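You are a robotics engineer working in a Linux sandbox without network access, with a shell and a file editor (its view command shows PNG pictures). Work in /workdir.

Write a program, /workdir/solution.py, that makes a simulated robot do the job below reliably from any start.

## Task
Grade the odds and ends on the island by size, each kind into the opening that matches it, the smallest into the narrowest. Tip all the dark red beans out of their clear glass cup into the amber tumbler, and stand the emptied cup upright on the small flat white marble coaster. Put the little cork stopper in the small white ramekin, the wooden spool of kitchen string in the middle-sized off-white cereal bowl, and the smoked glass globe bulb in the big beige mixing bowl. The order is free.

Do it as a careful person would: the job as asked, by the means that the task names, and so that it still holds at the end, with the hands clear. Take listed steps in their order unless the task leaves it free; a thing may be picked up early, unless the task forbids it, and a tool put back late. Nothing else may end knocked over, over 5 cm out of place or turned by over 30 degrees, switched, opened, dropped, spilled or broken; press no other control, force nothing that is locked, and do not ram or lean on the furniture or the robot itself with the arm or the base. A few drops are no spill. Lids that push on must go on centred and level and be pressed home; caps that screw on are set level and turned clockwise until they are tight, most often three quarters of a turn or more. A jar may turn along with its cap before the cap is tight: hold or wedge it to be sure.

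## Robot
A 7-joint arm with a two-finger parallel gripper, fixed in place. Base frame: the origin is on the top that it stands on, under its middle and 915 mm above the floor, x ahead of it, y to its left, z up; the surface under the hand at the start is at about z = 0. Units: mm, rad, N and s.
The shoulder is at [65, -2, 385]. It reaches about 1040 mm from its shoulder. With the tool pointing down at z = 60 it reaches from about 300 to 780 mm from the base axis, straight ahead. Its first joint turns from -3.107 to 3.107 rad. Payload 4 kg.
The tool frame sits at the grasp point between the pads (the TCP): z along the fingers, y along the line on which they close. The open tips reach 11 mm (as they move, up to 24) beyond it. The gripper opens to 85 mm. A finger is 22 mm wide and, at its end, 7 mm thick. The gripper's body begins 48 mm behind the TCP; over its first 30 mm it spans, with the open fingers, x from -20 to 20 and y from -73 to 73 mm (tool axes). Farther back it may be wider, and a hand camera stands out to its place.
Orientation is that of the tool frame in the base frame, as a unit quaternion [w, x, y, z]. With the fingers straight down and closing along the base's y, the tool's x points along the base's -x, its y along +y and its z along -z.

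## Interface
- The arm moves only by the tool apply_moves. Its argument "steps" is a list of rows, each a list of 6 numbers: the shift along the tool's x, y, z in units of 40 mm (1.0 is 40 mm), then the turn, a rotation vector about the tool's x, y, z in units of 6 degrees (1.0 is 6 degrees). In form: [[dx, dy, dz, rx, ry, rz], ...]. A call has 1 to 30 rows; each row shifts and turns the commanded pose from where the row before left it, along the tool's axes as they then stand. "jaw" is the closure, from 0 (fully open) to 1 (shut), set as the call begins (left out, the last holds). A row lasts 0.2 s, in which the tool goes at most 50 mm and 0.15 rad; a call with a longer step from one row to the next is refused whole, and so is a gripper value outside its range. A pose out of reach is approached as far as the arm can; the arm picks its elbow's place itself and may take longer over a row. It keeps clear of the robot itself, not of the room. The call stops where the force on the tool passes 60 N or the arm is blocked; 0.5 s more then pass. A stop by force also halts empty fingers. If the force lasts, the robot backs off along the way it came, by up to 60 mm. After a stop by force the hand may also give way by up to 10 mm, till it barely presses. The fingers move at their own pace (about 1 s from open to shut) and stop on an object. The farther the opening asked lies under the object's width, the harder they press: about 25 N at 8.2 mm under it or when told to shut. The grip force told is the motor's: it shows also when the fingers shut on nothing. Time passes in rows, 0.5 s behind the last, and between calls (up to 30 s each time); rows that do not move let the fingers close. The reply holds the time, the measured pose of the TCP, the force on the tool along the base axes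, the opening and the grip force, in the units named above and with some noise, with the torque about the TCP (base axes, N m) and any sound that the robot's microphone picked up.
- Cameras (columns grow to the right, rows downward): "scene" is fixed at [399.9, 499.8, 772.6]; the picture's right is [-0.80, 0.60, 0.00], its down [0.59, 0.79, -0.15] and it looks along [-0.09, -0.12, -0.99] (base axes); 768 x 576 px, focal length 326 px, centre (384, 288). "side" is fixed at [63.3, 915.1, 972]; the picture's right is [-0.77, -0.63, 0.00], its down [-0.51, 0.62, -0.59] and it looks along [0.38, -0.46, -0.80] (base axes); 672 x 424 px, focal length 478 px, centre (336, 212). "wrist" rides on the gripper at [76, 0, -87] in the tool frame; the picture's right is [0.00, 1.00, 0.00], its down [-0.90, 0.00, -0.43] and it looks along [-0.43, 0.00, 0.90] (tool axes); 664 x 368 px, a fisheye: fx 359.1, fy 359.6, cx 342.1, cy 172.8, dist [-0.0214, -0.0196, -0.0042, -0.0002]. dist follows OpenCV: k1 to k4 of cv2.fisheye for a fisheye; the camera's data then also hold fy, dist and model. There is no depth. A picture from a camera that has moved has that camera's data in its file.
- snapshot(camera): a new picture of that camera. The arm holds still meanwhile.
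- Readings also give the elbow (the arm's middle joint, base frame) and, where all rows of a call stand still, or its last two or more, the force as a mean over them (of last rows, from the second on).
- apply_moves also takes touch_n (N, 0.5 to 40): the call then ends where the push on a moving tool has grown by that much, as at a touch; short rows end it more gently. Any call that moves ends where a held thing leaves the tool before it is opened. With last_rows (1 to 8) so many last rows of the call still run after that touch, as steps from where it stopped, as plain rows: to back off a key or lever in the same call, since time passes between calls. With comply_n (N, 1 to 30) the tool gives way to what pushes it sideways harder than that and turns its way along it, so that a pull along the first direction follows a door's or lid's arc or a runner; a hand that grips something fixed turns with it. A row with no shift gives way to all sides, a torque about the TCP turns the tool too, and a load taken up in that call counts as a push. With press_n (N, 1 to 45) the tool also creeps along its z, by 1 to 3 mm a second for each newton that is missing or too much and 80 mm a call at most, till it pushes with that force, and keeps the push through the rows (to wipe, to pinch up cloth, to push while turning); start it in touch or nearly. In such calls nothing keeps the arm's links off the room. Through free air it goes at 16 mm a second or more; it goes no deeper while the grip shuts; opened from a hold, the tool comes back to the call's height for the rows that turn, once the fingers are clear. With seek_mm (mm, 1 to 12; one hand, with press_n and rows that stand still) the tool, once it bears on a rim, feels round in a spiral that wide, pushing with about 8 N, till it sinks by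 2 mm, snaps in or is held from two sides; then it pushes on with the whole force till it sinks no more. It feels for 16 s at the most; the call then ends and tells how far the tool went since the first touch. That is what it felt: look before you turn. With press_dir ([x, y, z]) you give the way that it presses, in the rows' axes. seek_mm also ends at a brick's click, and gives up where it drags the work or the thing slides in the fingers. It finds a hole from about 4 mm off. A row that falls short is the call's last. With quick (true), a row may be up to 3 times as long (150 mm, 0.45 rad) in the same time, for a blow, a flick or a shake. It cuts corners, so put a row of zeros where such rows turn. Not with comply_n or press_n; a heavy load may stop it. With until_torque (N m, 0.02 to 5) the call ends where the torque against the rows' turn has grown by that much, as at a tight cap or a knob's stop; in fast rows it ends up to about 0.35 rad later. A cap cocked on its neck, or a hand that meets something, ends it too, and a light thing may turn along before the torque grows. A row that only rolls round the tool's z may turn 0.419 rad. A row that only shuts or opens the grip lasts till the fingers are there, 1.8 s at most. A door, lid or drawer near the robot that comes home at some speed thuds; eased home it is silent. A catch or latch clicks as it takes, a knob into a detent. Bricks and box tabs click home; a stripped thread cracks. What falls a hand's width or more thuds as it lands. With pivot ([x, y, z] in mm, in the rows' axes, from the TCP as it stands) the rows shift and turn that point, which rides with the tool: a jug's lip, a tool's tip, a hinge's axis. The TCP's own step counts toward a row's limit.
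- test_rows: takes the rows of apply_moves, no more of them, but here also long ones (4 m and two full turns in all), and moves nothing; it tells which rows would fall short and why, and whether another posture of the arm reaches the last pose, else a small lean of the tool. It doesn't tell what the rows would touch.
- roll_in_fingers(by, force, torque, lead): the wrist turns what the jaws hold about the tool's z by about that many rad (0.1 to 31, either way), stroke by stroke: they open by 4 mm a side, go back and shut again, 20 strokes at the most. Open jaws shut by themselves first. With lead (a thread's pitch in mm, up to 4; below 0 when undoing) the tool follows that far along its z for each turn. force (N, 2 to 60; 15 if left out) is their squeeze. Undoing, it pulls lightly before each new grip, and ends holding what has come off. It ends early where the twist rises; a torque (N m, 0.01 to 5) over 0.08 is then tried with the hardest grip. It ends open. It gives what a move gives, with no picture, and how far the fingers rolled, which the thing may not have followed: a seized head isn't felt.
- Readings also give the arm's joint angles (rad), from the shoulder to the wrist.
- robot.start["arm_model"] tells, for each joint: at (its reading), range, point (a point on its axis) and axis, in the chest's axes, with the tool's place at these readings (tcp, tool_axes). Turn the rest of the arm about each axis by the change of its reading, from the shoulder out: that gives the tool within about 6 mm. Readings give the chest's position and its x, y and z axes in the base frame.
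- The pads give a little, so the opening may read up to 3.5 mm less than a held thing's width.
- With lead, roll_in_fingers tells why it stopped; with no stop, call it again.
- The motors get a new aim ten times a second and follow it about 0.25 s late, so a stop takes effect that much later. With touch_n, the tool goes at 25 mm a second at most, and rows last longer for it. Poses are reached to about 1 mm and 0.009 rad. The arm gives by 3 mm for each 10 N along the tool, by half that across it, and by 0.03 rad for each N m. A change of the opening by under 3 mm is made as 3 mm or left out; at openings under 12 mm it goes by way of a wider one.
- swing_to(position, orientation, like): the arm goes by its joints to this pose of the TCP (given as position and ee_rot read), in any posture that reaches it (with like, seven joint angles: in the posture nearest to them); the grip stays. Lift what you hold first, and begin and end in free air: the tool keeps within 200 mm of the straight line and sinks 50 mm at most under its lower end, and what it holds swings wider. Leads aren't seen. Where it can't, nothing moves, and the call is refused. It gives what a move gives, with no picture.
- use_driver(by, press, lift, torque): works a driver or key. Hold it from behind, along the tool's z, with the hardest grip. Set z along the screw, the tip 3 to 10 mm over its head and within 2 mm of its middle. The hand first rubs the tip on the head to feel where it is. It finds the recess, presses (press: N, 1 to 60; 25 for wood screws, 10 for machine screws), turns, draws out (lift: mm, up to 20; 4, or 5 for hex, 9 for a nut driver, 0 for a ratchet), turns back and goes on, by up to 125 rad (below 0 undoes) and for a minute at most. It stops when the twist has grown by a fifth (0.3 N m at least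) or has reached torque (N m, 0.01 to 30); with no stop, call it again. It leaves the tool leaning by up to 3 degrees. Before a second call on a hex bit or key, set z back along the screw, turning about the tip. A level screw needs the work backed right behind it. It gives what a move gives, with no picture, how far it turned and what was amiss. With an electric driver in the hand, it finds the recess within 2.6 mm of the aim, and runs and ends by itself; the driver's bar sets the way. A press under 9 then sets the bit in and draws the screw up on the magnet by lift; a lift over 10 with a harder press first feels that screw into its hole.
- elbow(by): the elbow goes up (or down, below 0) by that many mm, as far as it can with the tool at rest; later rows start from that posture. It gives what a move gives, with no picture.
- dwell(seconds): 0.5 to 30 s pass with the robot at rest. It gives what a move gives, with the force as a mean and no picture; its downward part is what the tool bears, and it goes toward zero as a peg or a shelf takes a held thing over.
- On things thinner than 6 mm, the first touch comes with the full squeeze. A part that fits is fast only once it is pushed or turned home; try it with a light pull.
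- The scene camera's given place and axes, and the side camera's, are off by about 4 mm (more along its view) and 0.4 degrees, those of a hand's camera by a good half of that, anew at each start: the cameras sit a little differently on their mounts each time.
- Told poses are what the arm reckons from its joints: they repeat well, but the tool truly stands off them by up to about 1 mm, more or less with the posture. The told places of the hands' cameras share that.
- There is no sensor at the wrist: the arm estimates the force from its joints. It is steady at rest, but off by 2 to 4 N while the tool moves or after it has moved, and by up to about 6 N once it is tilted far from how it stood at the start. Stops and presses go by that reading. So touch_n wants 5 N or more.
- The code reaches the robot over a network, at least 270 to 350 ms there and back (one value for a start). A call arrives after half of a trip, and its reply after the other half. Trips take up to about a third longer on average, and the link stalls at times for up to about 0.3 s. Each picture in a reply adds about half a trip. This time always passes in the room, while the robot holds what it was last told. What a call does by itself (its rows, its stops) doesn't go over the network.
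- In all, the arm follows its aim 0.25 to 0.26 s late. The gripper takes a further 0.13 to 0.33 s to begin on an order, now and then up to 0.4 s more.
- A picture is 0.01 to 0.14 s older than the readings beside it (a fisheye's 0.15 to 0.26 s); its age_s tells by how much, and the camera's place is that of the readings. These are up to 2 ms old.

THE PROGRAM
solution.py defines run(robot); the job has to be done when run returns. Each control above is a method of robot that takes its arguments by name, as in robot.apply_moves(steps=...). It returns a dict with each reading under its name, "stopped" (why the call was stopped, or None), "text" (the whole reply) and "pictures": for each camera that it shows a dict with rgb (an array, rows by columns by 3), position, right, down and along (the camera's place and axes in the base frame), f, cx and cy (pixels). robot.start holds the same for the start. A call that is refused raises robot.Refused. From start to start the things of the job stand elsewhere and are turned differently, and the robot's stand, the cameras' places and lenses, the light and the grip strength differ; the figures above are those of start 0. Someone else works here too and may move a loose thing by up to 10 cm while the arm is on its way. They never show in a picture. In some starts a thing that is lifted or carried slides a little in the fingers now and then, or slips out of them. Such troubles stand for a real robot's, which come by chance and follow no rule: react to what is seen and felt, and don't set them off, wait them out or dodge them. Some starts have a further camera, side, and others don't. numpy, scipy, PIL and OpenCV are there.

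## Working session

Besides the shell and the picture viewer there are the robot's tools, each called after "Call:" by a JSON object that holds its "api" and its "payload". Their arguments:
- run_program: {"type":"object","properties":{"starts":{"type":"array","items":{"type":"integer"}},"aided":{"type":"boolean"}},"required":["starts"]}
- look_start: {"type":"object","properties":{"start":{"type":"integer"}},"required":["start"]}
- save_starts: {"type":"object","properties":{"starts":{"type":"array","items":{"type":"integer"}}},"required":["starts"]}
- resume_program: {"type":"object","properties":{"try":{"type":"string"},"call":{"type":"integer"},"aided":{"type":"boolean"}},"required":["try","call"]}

Start 0 reads:
t: 0.0
position: [164.1, 386.6, 372.8]
ee_rot: [0.0, -0.001, 1.0, 0.001]
force: [0.0, 0.0, 0.0]
torque: [0.0, 0.0, 0.0]
opening: 85.2
grip_force: 0.0
joint angles: [1.234, 0.257, -0.091, 1.672, 0.024, 1.213, 1.812]
elbow: [100.0, 98.9, 791.8]
chest position: [0.0, -0.0, 385.0]
chest axes: [[1.0, 0.0, 0.0], [0.0, 1.0, 0.0], [0.0, 0.0, 1.0]]
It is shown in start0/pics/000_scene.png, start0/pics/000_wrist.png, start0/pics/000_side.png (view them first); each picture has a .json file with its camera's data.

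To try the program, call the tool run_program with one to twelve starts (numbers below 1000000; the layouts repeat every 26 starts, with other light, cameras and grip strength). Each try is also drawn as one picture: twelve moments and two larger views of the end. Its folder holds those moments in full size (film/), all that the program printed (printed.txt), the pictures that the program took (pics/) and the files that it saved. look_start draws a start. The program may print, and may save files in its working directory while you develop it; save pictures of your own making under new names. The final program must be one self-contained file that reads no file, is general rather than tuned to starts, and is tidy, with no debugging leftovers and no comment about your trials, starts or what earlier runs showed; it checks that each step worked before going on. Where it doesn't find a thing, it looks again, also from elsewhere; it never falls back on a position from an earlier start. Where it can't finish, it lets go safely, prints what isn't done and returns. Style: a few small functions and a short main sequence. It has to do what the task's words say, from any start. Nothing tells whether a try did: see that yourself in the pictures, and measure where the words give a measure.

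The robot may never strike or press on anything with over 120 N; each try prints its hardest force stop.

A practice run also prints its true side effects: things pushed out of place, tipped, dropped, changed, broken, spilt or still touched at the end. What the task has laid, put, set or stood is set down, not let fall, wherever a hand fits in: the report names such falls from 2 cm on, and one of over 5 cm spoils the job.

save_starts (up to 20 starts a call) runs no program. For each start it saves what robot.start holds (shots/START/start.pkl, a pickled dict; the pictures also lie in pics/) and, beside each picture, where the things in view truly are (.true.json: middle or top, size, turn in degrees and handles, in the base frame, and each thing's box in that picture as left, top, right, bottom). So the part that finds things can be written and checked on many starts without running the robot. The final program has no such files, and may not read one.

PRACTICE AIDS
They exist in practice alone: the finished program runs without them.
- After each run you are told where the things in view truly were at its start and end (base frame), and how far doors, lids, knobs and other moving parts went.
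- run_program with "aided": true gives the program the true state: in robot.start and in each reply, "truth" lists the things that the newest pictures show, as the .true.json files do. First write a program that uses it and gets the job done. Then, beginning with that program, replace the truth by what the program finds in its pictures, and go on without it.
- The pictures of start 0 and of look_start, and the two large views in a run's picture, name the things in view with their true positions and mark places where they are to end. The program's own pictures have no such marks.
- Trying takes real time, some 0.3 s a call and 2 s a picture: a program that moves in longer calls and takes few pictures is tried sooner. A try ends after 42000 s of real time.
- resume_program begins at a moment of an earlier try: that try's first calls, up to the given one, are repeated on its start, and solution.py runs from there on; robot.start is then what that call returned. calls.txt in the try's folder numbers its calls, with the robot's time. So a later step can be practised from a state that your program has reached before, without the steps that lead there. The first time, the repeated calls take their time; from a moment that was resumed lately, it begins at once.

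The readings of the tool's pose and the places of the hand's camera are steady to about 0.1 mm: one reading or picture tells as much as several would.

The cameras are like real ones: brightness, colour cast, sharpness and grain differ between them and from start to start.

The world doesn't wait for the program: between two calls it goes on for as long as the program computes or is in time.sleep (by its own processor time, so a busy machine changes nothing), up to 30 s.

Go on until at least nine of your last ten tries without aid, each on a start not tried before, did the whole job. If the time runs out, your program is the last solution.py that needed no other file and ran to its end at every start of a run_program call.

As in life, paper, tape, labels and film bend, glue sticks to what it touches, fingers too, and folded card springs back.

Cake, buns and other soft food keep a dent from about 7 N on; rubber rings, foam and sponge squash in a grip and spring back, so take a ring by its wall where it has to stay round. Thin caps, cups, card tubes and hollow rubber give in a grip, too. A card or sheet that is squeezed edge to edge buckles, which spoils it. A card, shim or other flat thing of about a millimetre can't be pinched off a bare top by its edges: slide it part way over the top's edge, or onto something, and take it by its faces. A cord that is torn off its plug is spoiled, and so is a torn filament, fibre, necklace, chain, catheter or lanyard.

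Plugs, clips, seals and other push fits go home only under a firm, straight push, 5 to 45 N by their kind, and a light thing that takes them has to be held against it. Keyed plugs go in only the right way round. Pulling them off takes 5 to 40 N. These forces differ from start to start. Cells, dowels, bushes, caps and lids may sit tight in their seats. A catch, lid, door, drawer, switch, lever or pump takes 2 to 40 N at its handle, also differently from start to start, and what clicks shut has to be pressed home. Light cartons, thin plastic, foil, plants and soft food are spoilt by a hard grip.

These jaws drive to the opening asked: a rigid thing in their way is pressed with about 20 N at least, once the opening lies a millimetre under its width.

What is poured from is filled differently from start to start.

```bash
cd /workdir; ls -laR . | head -50; cat start0/pics/*.json; nproc; free -g; python3 -c "import cv2, scipy, numpy; print(cv2.__version__, scipy.__version__, numpy.__version__)"; pip list 2>/dev/null
```

```text
.:
total 16
drwxr-xr-x  4 agent agent 4096 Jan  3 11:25 .
drwxr-xr-x 22 root  root  4096 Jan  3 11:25 ..
drwxr-xr-x  2 agent agent 4096 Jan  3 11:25 pics
drwxr-xr-x  3 agent agent 4096 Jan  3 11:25 start0

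./pics:
total 8
drwxr-xr-x 2 agent agent 4096 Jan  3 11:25 .
drwxr-xr-x 4 agent agent 4096 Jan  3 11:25 ..

./start0:
total 12
drwxr-xr-x 3 agent agent 4096 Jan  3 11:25 .
drwxr-xr-x 4 agent agent 4096 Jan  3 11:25 ..
drwxr-xr-x 2 agent agent 4096 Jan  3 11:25 pics

./start0/pics:
total 1444
drwxr-xr-x 2 agent agent   4096 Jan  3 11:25 .
drwxr-xr-x 3 agent agent   4096 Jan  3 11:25 ..
-rw-r--r-- 1 agent agent    195 Jan  1  1970 000_scene.json
-rw-r--r-- 1 agent agent 618359 Jan  1  1970 000_scene.png
-rw-r--r-- 1 agent agent    194 Jan  1  1970 000_side.json
-rw-r--r-- 1 agent agent 439717 Jan  1  1970 000_side.png
-rw-r--r-- 1 agent agent    272 Jan  1  1970 000_wrist.json
-rw-r--r-- 1 agent agent 395770 Jan  1  1970 000_wrist.png
{"position": [399.9, 499.8, 772.6], "right": [-0.8026, 0.5966, 0.0], "down": [0.5896, 0.7932, -0.1521], "along": [-0.0907, -0.1221, -0.9884], "f": 326.5, "cx": 384.0, "cy": 288.0, "age_s": 0.099}{"position": [63.3, 915.1, 972.0], "right": [-0.7745, -0.6326, 0.0], "down": [-0.5089, 0.623, -0.5941], "along": [0.3758, -0.4601, -0.8044], "f": 478.4, "cx": 336.0, "cy": 212.0, "age_s": 0.117}{"position": [89.0, 385.7, 460.3], "right": [-0.0009, 1.0, -0.0014], "down": [0.9027, 0.0014, 0.4303], "along": [0.4303, -0.0009, -0.9027], "f": 359.1, "cx": 342.1, "cy": 172.8, "fy": 359.6, "dist": [-0.0214, -0.0196, -0.0042, -0.0002], "model": "fisheye", "age_s": 0.187}2
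               total        used        free      shared  buff/cache   available
Mem:               3           0           3           0           0           3
Swap:              0           0           0
4.12.0 1.16.1 2.3.5
```

View /workdir/start0/pics/000_scene.png

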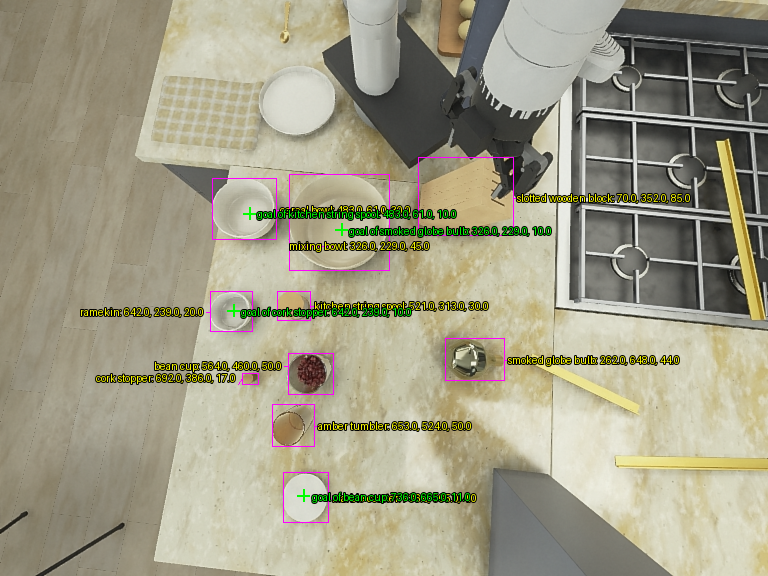

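View /workdir/start0/pics/000_wrist.png

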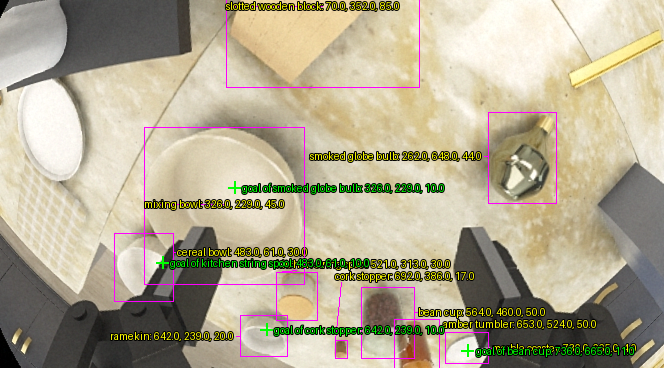

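View /workdir/start0/pics/000_side.png

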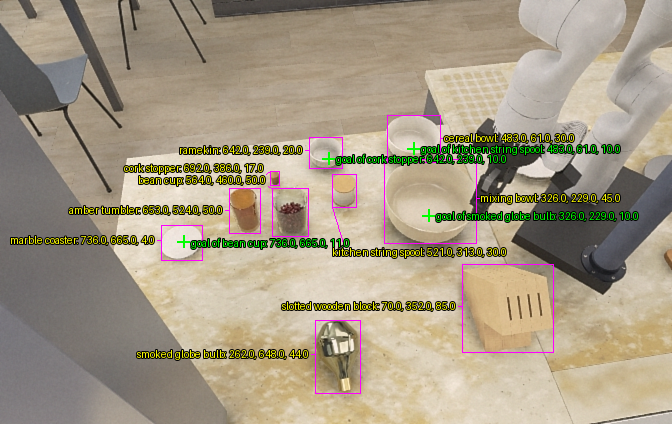

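Call:
{"api": "save_starts", "payload": {"starts": [0,1,2,3,4,5,6,7,8,9,10,11,12,13,14,15,16,17,18,19]}}

```text
shots/0: start.pkl, pics/000_scene.true.json, pics/000_wrist.true.json, pics/000_side.true.json
shots/1: start.pkl, pics/000_scene.true.json, pics/000_wrist.true.json, pics/000_side.true.json
shots/2: start.pkl, pics/000_scene.true.json, pics/000_wrist.true.json, pics/000_side.true.json
shots/3: start.pkl, pics/000_scene.true.json, pics/000_wrist.true.json, pics/000_side.true.json
shots/4: start.pkl, pics/000_scene.true.json, pics/000_wrist.true.json, pics/000_side.true.json
shots/5: start.pkl, pics/000_scene.true.json, pics/000_wrist.true.json, pics/000_side.true.json
shots/6: start.pkl, pics/000_scene.true.json, pics/000_wrist.true.json, pics/000_side.true.json
shots/7: start.pkl, pics/000_scene.true.json, pics/000_wrist.true.json, pics/000_side.true.json
shots/8: start.pkl, pics/000_scene.true.json, pics/000_wrist.true.json, pics/000_side.true.json
shots/9: start.pkl, pics/000_scene.true.json, pics/000_wrist.true.json, pics/000_side.true.json
shots/10: start.pkl, pics/000_scene.true.json, pics/000_wrist.true.json, pics/000_side.true.json
shots/11: start.pkl, pics/000_scene.true.json, pics/000_wrist.true.json, pics/000_side.true.json
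shots/12: start.pkl, pics/000_scene.true.json, pics/000_wrist.true.json, pics/000_side.true.json
shots/13: start.pkl, pics/000_scene.true.json, pics/000_wrist.true.json, pics/000_side.true.json
shots/14: start.pkl, pics/000_scene.true.json, pics/000_wrist.true.json, pics/000_side.true.json
shots/15: start.pkl, pics/000_scene.true.json, pics/000_wrist.true.json, pics/000_side.true.json
shots/16: start.pkl, pics/000_scene.true.json, pics/000_wrist.true.json, pics/000_side.true.json
shots/17: start.pkl, pics/000_scene.true.json, pics/000_wrist.true.json, pics/000_side.true.json
shots/18: start.pkl, pics/000_scene.true.json, pics/000_wrist.true.json, pics/000_side.true.json
shots/19: start.pkl, pics/000_scene.true.json, pics/000_wrist.true.json, pics/000_side.true.json
```

```bash
cd /workdir; ls -R shots/0; cat shots/0/pics/000_scene.true.json; echo; python3 -c "
import pickle
d=pickle.load(open('shots/0/start.pkl','rb'))
for k,v in d.items():
    if k=='pictures':
        for c,p in v.items(): print(c,{a:(b if a!='rgb' else b.shape) for a,b in p.items()})
    else: print(k,v)
"
```

```text
shots/0:
pics
start.pkl

shots/0/pics:
000_scene.json
000_scene.png
000_scene.true.json
000_side.json
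000_side.png
000_side.true.json
000_wrist.json
000_wrist.png
000_wrist.true.json
{"time_s": 0.0, "things": [{"name": "bean cup", "centre": [564.0, 460.0, 50.0], "size": [78.0, 79.0, 100.0], "yaw": 105.0, "tilt": 0, "foot_top_z": [0.0, 100.0], "box": [288, 353, 333, 394]}, {"name": "amber tumbler", "centre": [653.0, 524.0, 50.0], "size": [62.0, 63.0, 100.0], "yaw": 32.0, "tilt": 0, "foot_top_z": [0.0, 100.0], "box": [272, 404, 314, 446]}, {"name": "marble coaster", "centre": [736.0, 665.0, 4.0], "size": [96.0, 96.0, 8.0], "yaw": 172.0, "tilt": 0, "foot_top_z": [0.0, 8.0], "box": [283, 472, 328, 522]}, {"name": "cork stopper", "centre": [692.0, 386.0, 17.0], "size": [25.0, 25.0, 34.0], "yaw": 163.0, "tilt": 0, "foot_top_z": [0.0, 34.0], "box": [242, 373, 258, 384]}, {"name": "ramekin", "centre": [642.0, 239.0, 20.0], "size": [90.0, 86.0, 41.0], "yaw": -39.0, "tilt": 0, "foot_top_z": [0.0, 41.0], "box": [210, 291, 252, 331]}, {"name": "kitchen string spool", "centre": [521.0, 313.0, 30.0], "size": [60.0, 60.0, 60.0], "yaw": 18.0, "tilt": 0, "foot_top_z": [0.0, 60.0], "box": [277, 291, 310, 320]}, {"name": "cereal bowl", "centre": [483.0, 61.0, 30.0], "size": [144.0, 137.0, 61.0], "yaw": 140.0, "tilt": 0, "foot_top_z": [0.0, 61.0], "box": [212, 178, 276, 239]}, {"name": "smoked globe bulb", "centre": [262.0, 648.0, 44.0], "size": [141.0, 88.0, 93.0], "yaw": -32.0, "tilt": 21, "foot_top_z": [-16.0, 103.0], "box": [445, 338, 504, 380]}, {"name": "mixing bowl", "centre": [326.0, 229.0, 45.0], "size": [220.0, 209.0, 91.0], "yaw": -117.0, "tilt": 0, "foot_top_z": [0.0, 91.0], "box": [289, 174, 389, 270]}, {"name": "slotted wooden block", "centre": [70.0, 352.0, 85.0], "size": [190.0, 100.0, 170.0], "yaw": -42.0, "tilt": 0, "foot_top_z": [0.0, 170.0], "box": [418, 157, 513, 235]}]}
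stopped None
text t: 0.0
position: [164.1, 386.6, 372.8]
ee_rot: [0.0, -0.001, 1.0, 0.001]
force: [0.0, 0.0, 0.0]
torque: [0.0, 0.0, 0.0]
opening: 85.2
grip_force: 0.0
joint angles: [1.234, 0.257, -0.091, 1.672, 0.024, 1.213, 1.812]
elbow: [100.0, 98.9, 791.8]
chest position: [0.0, -0.0, 385.0]
chest axes: [[1.0, 0.0, 0.0], [0.0, 1.0, 0.0], [0.0, 0.0, 1.0]]
t 0.0
position [164.1, 386.6, 372.8]
ee_rot [0.0, -0.001, 1.0, 0.001]
force [0.0, 0.0, 0.0]
torque [0.0, 0.0, 0.0]
opening 85.2
grip_force 0.0
joint angles [1.234, 0.257, -0.091, 1.672, 0.024, 1.213, 1.812]
elbow [100.0, 98.9, 791.8]
chest position [0.0, -0.0, 385.0]
chest axes [[1.0, 0.0, 0.0], [0.0, 1.0, 0.0], [0.0, 0.0, 1.0]]
scene {'position': array([399.9, 499.8, 772.6]), 'right': array([-0.8026,  0.5966,  0.    ]), 'down': array([ 0.5896,  0.7932, -0.1521]), 'along': array([-0.0907, -0.1221, -0.9884]), 'f': 326.5, 'cx': 384.0, 'cy': 288.0, 'age_s': 0.099, 'rgb': (576, 768, 3)}
wrist {'position': array([ 89. , 385.7, 460.3]), 'right': array([-9.0e-04,  1.0e+00, -1.4e-03]), 'down': array([0.9027, 0.0014, 0.4303]), 'along': array([ 4.303e-01, -9.000e-04, -9.027e-01]), 'f': 359.1, 'cx': 342.1, 'cy': 172.8, 'fy': 359.6, 'dist': array([-0.0214, -0.0196, -0.0042, -0.0002]), 'model': 'fisheye', 'age_s': 0.187, 'rgb': (368, 664, 3)}
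side {'position': array([ 63.3, 915.1, 972. ]), 'right': array([-0.7745, -0.6326,  0.    ]), 'down': array([-0.5089,  0.623 , -0.5941]), 'along': array([ 0.3758, -0.4601, -0.8044]), 'f': 478.4, 'cx': 336.0, 'cy': 212.0, 'age_s': 0.117, 'rgb': (424, 672, 3)}
arm_model {'at': [1.23325, 0.25691, -0.09128, 1.67168, 0.02478, 1.21318, 1.81235], 'range': [[-3.05433, 3.05433], [-2.19911, 2.19911], [-3.05433, 3.05433], [0.03491, 2.53073], [-3.05433, 3.05433], [-2.04204, 2.04204], [-3.05433, 3.05433]], 'point': [[60.0, 0.0, -128.3], [65.1, -1.8, 0.0], [88.8, 46.6, 203.5], [100.3, 98.6, 407.1], [140.7, 289.8, 334.5], [164.2, 386.3, 297.5], [164.0, 386.5, 130.1]], 'axis': [[0.0, 0.0, 1.0], [-0.9436, 0.3312, 0.0], [-0.0842, -0.2398, -0.9672], [-0.9689, 0.2466, 0.0232], [-0.2232, -0.9101, 0.3492], [-0.9712, 0.2382, 0.0], [-0.0002, -0.0009, 1.0]], 'slides': [False, False, False, False, False, False, False], 'tcp': [164.1, 386.6, -12.0], 'tool_axes': [[-1.0, -0.001, -0.0002], [-0.001, 1.0, 0.0009], [0.0002, 0.0009, -1.0]]}
```

Call:
{"api": "save_starts", "payload": {"starts": [20,21,22,23,24,25,26,27,28,29,30,31,32,33,34,35,36,37,38,39]}}

```text
shots/20: start.pkl, pics/000_scene.true.json, pics/000_wrist.true.json, pics/000_side.true.json
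shots/21: start.pkl, pics/000_scene.true.json, pics/000_wrist.true.json, pics/000_side.true.json
shots/22: start.pkl, pics/000_scene.true.json, pics/000_wrist.true.json, pics/000_side.true.json
shots/23: start.pkl, pics/000_scene.true.json, pics/000_wrist.true.json, pics/000_side.true.json
shots/24: start.pkl, pics/000_scene.true.json, pics/000_wrist.true.json, pics/000_side.true.json
shots/25: start.pkl, pics/000_scene.true.json, pics/000_wrist.true.json, pics/000_side.true.json
shots/26: start.pkl, pics/000_scene.true.json, pics/000_wrist.true.json, pics/000_side.true.json
shots/27: start.pkl, pics/000_scene.true.json, pics/000_wrist.true.json, pics/000_side.true.json
shots/28: start.pkl, pics/000_scene.true.json, pics/000_wrist.true.json, pics/000_side.true.json
shots/29: start.pkl, pics/000_scene.true.json, pics/000_wrist.true.json, pics/000_side.true.json
shots/30: start.pkl, pics/000_scene.true.json, pics/000_wrist.true.json, pics/000_side.true.json
shots/31: start.pkl, pics/000_scene.true.json, pics/000_wrist.true.json, pics/000_side.true.json
shots/32: start.pkl, pics/000_scene.true.json, pics/000_wrist.true.json, pics/000_side.true.json
shots/33: start.pkl, pics/000_scene.true.json, pics/000_wrist.true.json, pics/000_side.true.json
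shots/34: start.pkl, pics/000_scene.true.json, pics/000_wrist.true.json, pics/000_side.true.json
shots/35: start.pkl, pics/000_scene.true.json, pics/000_wrist.true.json, pics/000_side.true.json
shots/36: start.pkl, pics/000_scene.true.json, pics/000_wrist.true.json, pics/000_side.true.json
shots/37: start.pkl, pics/000_scene.true.json, pics/000_wrist.true.json, pics/000_side.true.json
shots/38: start.pkl, pics/000_scene.true.json, pics/000_wrist.true.json, pics/000_side.true.json
shots/39: start.pkl, pics/000_scene.true.json, pics/000_wrist.true.json, pics/000_side.true.json
```

```bash
cd /workdir; cat > summ.py <<'E'
import pickle, json, glob, numpy as np, sys
for s in range(int(sys.argv[1]),int(sys.argv[2])):
    d=pickle.load(open(f'shots/{s}/start.pkl','rb'))
    T={}
    for f in glob.glob(f'shots/{s}/pics/*.true.json'):
        for t in json.load(open(f))['things']: T[t['name']]=t
    print('==',s,d['position'],d['ee_rot'],list(d['pictures']), d['pictures']['scene']['position'], d['pictures']['scene']['f'], d['pictures']['scene']['rgb'].shape)
    for n,t in T.items():
        print('   ',n,t['centre'],t['size'],t['yaw'],t['tilt'], 'r=%.0f'%np.hypot(*t['centre'][:2]))
E
python3 summ.py 0 12
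```

```text
== 0 [164.1, 386.6, 372.8] [0.0, -0.001, 1.0, 0.001] ['scene', 'wrist', 'side'] [399.9 499.8 772.6] 326.5 (576, 768, 3)
    bean cup [564.0, 460.0, 50.0] [78.0, 79.0, 100.0] 105.0 0 r=728
    amber tumbler [653.0, 524.0, 50.0] [62.0, 63.0, 100.0] 32.0 0 r=837
    marble coaster [736.0, 665.0, 4.0] [96.0, 96.0, 8.0] 172.0 0 r=992
    cork stopper [692.0, 386.0, 17.0] [25.0, 25.0, 34.0] 163.0 0 r=792
    ramekin [642.0, 239.0, 20.0] [90.0, 86.0, 41.0] -39.0 0 r=685
    kitchen string spool [521.0, 313.0, 30.0] [60.0, 60.0, 60.0] 18.0 0 r=608
    cereal bowl [483.0, 61.0, 30.0] [144.0, 137.0, 61.0] 140.0 0 r=487
    smoked globe bulb [262.0, 648.0, 44.0] [141.0, 88.0, 93.0] -32.0 21 r=699
    mixing bowl [326.0, 229.0, 45.0] [220.0, 209.0, 91.0] -117.0 0 r=398
    slotted wooden block [70.0, 352.0, 85.0] [190.0, 100.0, 170.0] -42.0 0 r=359
== 1 [245.1, 388.9, 395.8] [-0.001, 0.0, 1.0, 0.0] ['scene', 'wrist', 'side'] [399.8 649.5 772.8] 301.9 (576, 768, 3)
    bean cup [769.0, 582.0, 50.0] [78.0, 79.0, 100.0] 96.0 0 r=964
    amber tumbler [770.0, 396.0, 50.0] [62.0, 63.0, 100.0] 23.0 0 r=866
    marble coaster [592.0, 457.0, 4.0] [96.0, 96.0, 8.0] 174.0 0 r=748
    cork stopper [704.0, 182.0, 17.0] [25.0, 25.0, 34.0] -29.0 0 r=727
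    ramekin [641.0, 83.0, 20.0] [90.0, 86.0, 41.0] -154.0 0 r=646
    kitchen string spool [542.0, 652.0, 30.0] [60.0, 60.0, 60.0] -137.0 0 r=848
    cereal bowl [492.0, -52.0, 30.0] [144.0, 137.0, 61.0] 160.0 0 r=495
    smoked globe bulb [396.0, 580.0, 44.0] [141.0, 88.0, 93.0] -41.0 21 r=702
    mixing bowl [385.0, 233.0, 45.0] [220.0, 209.0, 91.0] -51.0 0 r=450
    slotted wooden block [163.0, 315.0, 85.0] [190.0, 100.0, 170.0] -51.0 0 r=355
== 2 [404.6, 329.9, 410.4] [0.0, 0.001, 1.0, 0.0] ['scene', 'wrist', 'side'] [400.2 649.4 772.8] 297.8 (576, 768, 3)
    bean cup [648.0, 478.0, 50.0] [78.0, 79.0, 100.0] -51.0 0 r=805
    amber tumbler [823.0, 192.0, 50.0] [62.0, 63.0, 100.0] 96.0 0 r=845
    marble coaster [724.0, 102.0, 4.0] [96.0, 96.0, 8.0] -47.0 0 r=731
    cork stopper [399.0, 378.0, 17.0] [25.0, 25.0, 34.0] 10.0 0 r=550
    ramekin [589.0, 199.0, 20.0] [90.0, 86.0, 41.0] -74.0 0 r=622
    kitchen string spool [508.0, 294.0, 30.0] [60.0, 60.0, 60.0] -103.0 0 r=587
    cereal bowl [501.0, 27.0, 30.0] [144.0, 137.0, 61.0] 13.0 0 r=502
    smoked globe bulb [360.0, 567.0, 44.0] [141.0, 88.0, 93.0] -42.0 21 r=672
    mixing bowl [343.0, 220.0, 45.0] [220.0, 209.0, 91.0] -52.0 0 r=407
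== 3 [505.7, -56.7, 409.7] [0.001, -0.002, 1.0, 0.0] ['scene', 'wrist', 'side'] [ 50.5 499.5 772.9] 304.4 (576, 768, 3)
    bean cup [604.0, 269.0, 50.0] [78.0, 79.0, 100.0] -120.0 0 r=661
    amber tumbler [672.0, 173.0, 50.0] [62.0, 63.0, 100.0] 11.0 0 r=694
    marble coaster [627.0, 553.0, 4.0] [96.0, 96.0, 8.0] -14.0 0 r=836
    cork stopper [438.0, 566.0, 17.0] [25.0, 25.0, 34.0] 156.0 0 r=716
    ramekin [585.0, 101.0, 20.0] [90.0, 86.0, 41.0] 145.0 0 r=594
    kitchen string spool [502.0, 622.0, 30.0] [60.0, 60.0, 60.0] -24.0 0 r=799
    cereal bowl [416.0, -40.0, 30.0] [144.0, 137.0, 61.0] -70.0 0 r=418
    smoked globe bulb [276.0, 604.0, 44.0] [141.0, 88.0, 93.0] -36.0 21 r=664
    mixing bowl [294.0, 257.0, 45.0] [220.0, 209.0, 91.0] -46.0 0 r=390
== 4 [386.4, 163.5, 445.3] [0.001, 0.0, 1.0, 0.001] ['scene', 'wrist', 'side'] [ 50.7 499.7 772.9] 303.4 (576, 768, 3)
    bean cup [631.0, 656.0, 50.0] [78.0, 79.0, 100.0] 72.0 0 r=910
    amber tumbler [555.0, 390.0, 50.0] [62.0, 63.0, 100.0] 144.0 0 r=678
    marble coaster [821.0, 391.0, 4.0] [96.0, 96.0, 8.0] 17.0 0 r=909
    cork stopper [584.0, 321.0, 17.0] [25.0, 25.0, 34.0] -177.0 0 r=666
    ramekin [768.0, 210.0, 20.0] [90.0, 86.0, 41.0] 82.0 0 r=796
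    kitchen string spool [532.0, 482.0, 30.0] [60.0, 60.0, 60.0] -133.0 0 r=718
    cereal bowl [505.0, -4.0, 30.0] [144.0, 137.0, 61.0] 16.0 0 r=505
    smoked globe bulb [366.0, 632.0, 44.0] [141.0, 88.0, 93.0] -38.0 21 r=730
    mixing bowl [321.0, 216.0, 45.0] [220.0, 209.0, 91.0] -137.0 0 r=387
== 5 [537.6, 79.5, 377.2] [0.0, 0.0, 1.0, 0.0] ['scene', 'wrist', 'side'] [220.7 500.  772.8] 290.7 (576, 768, 3)
    bean cup [746.0, 570.0, 50.0] [78.0, 79.0, 100.0] -138.0 0 r=939
    amber tumbler [494.0, 150.0, 50.0] [62.0, 63.0, 100.0] -143.0 0 r=516
    marble coaster [747.0, 431.0, 4.0] [96.0, 96.0, 8.0] 36.0 0 r=862
    cork stopper [513.0, 295.0, 17.0] [25.0, 25.0, 34.0] -32.0 0 r=592
    ramekin [595.0, 93.0, 20.0] [90.0, 86.0, 41.0] 153.0 0 r=602
    kitchen string spool [542.0, 430.0, 30.0] [60.0, 60.0, 60.0] 176.0 0 r=692
    cereal bowl [392.0, 9.0, 30.0] [144.0, 137.0, 61.0] -148.0 0 r=392
    smoked globe bulb [339.0, 623.0, 44.0] [141.0, 88.0, 93.0] -40.0 21 r=709
    mixing bowl [336.0, 276.0, 45.0] [220.0, 209.0, 91.0] -50.0 0 r=435
== 6 [169.6, -335.5, 467.2] [0.0, -0.001, 1.0, 0.001] ['scene', 'wrist', 'side'] [ 399.6 -499.6  772.8] 257.4 (576, 768, 3)
    bean cup [928.0, -113.0, 50.0] [78.0, 79.0, 100.0] -176.0 0 r=935
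    amber tumbler [459.0, -487.0, 50.0] [62.0, 63.0, 100.0] 73.0 0 r=669
    marble coaster [717.0, -422.0, 4.0] [96.0, 96.0, 8.0] -159.0 0 r=832
    cork stopper [654.0, -287.0, 17.0] [25.0, 25.0, 34.0] -103.0 0 r=714
    ramekin [535.0, -362.0, 20.0] [90.0, 86.0, 41.0] -160.0 0 r=646
    kitchen string spool [759.0, 29.0, 30.0] [60.0, 60.0, 60.0] -113.0 0 r=760
    cereal bowl [284.0, -469.0, 30.0] [144.0, 137.0, 61.0] 119.0 0 r=548
    smoked globe bulb [589.0, 122.0, 44.0] [141.0, 88.0, 93.0] -77.0 21 r=602
    mixing bowl [288.0, -185.0, 45.0] [220.0, 209.0, 91.0] 178.0 0 r=342
== 7 [429.8, -157.2, 374.4] [0.0, 0.0, 1.0, 0.0] ['scene', 'wrist', 'side'] [ 220.6 -649.5  773. ] 377.3 (576, 768, 3)
    bean cup [885.0, -100.0, 50.0] [78.0, 79.0, 100.0] -180.0 0 r=891
    amber tumbler [582.0, -336.0, 50.0] [62.0, 63.0, 100.0] 84.0 0 r=672
    marble coaster [793.0, -265.0, 4.0] [96.0, 96.0, 8.0] 106.0 0 r=836
    cork stopper [653.0, -209.0, 17.0] [25.0, 25.0, 34.0] -79.0 0 r=686
    ramekin [556.0, -465.0, 20.0] [90.0, 86.0, 41.0] 140.0 0 r=725
    kitchen string spool [820.0, 59.0, 30.0] [60.0, 60.0, 60.0] 5.0 0 r=822
    cereal bowl [381.0, -427.0, 30.0] [144.0, 137.0, 61.0] 161.0 0 r=572
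    smoked globe bulb [630.0, 133.0, 44.0] [141.0, 88.0, 93.0] -76.0 21 r=644
    mixing bowl [337.0, -190.0, 45.0] [220.0, 209.0, 91.0] -92.0 0 r=387
    slotted wooden block [287.0, 53.0, 85.0] [190.0, 100.0, 170.0] -86.0 0 r=292
== 8 [536.3, -72.2, 400.1] [0.0, -0.001, 1.0, 0.001] ['scene', 'wrist', 'side'] [220.2 499.1 773.1] 395.7 (576, 768, 3)
    bean cup [831.0, 56.0, 50.0] [78.0, 79.0, 100.0] -125.0 0 r=833
    amber tumbler [534.0, -172.0, 50.0] [62.0, 63.0, 100.0] 145.0 0 r=561
    marble coaster [863.0, -296.0, 4.0] [96.0, 96.0, 8.0] 111.0 0 r=912
    cork stopper [740.0, -303.0, 17.0] [25.0, 25.0, 34.0] 129.0 0 r=800
    ramekin [607.0, -441.0, 20.0] [90.0, 86.0, 41.0] 4.0 0 r=750
    kitchen string spool [524.0, 7.0, 30.0] [60.0, 60.0, 60.0] -85.0 0 r=524
    cereal bowl [440.0, -414.0, 30.0] [144.0, 137.0, 61.0] -60.0 0 r=604
    smoked globe bulb [580.0, 152.0, 44.0] [141.0, 88.0, 93.0] -79.0 21 r=600
    mixing bowl [309.0, -181.0, 45.0] [220.0, 209.0, 91.0] -169.0 0 r=358
== 9 [449.1, 307.1, 379.0] [0.001, 0.0, 1.0, 0.001] ['scene', 'wrist', 'side'] [400.1 649.7 772.7] 301.5 (576, 768, 3)
    bean cup [424.0, 700.0, 50.0] [78.0, 79.0, 100.0] 20.0 0 r=818
    amber tumbler [727.0, 373.0, 50.0] [62.0, 63.0, 100.0] -76.0 0 r=817
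    marble coaster [784.0, 622.0, 4.0] [96.0, 96.0, 8.0] -141.0 0 r=1001
    cork stopper [526.0, 597.0, 17.0] [25.0, 25.0, 34.0] 40.0 0 r=796
    ramekin [566.0, 427.0, 20.0] [90.0, 86.0, 41.0] 38.0 0 r=709
    kitchen string spool [173.0, 482.0, 30.0] [60.0, 60.0, 60.0] 180.0 0 r=512
    cereal bowl [562.0, 190.0, 30.0] [144.0, 137.0, 61.0] 44.0 0 r=593
    smoked globe bulb [222.0, 689.0, 44.0] [141.0, 88.0, 93.0] -30.0 21 r=724
    mixing bowl [277.0, 346.0, 45.0] [220.0, 209.0, 91.0] -40.0 0 r=443
== 10 [382.6, 264.1, 469.9] [0.0, 0.001, 1.0, 0.0] ['scene', 'wrist', 'side'] [400.6 499.8 772.8] 270.9 (576, 768, 3)
    bean cup [586.0, 463.0, 50.0] [78.0, 79.0, 100.0] -7.0 0 r=747
    amber tumbler [775.0, 96.0, 50.0] [62.0, 63.0, 100.0] 109.0 0 r=781
    marble coaster [799.0, 369.0, 4.0] [96.0, 96.0, 8.0] 32.0 0 r=880
    cork stopper [580.0, 162.0, 17.0] [25.0, 25.0, 34.0] -135.0 0 r=602
    ramekin [627.0, 31.0, 20.0] [90.0, 86.0, 41.0] -22.0 0 r=628
    kitchen string spool [611.0, 296.0, 30.0] [60.0, 60.0, 60.0] 4.0 0 r=679
    cereal bowl [533.0, -97.0, 30.0] [144.0, 137.0, 61.0] -56.0 0 r=542
    smoked globe bulb [394.0, 540.0, 44.0] [141.0, 88.0, 93.0] -39.0 21 r=668
    mixing bowl [396.0, 192.0, 45.0] [220.0, 209.0, 91.0] -49.0 0 r=440
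== 11 [455.1, 66.7, 407.2] [0.0, 0.0, 1.0, 0.0] ['scene', 'wrist', 'side'] [  50.7 -499.6  773. ] 340.9 (576, 768, 3)
    bean cup [660.0, 111.0, 50.0] [78.0, 79.0, 100.0] 95.0 0 r=669
    amber tumbler [630.0, -168.0, 50.0] [62.0, 63.0, 100.0] 79.0 0 r=652
    marble coaster [863.0, -251.0, 4.0] [96.0, 96.0, 8.0] -70.0 0 r=899
    cork stopper [523.0, -101.0, 17.0] [25.0, 25.0, 34.0] 8.0 0 r=533
    ramekin [496.0, -326.0, 20.0] [90.0, 86.0, 41.0] 50.0 0 r=594
    kitchen string spool [686.0, -55.0, 30.0] [60.0, 60.0, 60.0] -160.0 0 r=688
    cereal bowl [317.0, -324.0, 30.0] [144.0, 137.0, 61.0] -174.0 0 r=453
    smoked globe bulb [585.0, 237.0, 44.0] [141.0, 88.0, 93.0] -76.0 21 r=631
    mixing bowl [377.0, -41.0, 45.0] [220.0, 209.0, 91.0] -86.0 0 r=379
    slotted wooden block [242.0, 155.0, 85.0] [190.0, 100.0, 170.0] -86.0 0 r=287
```

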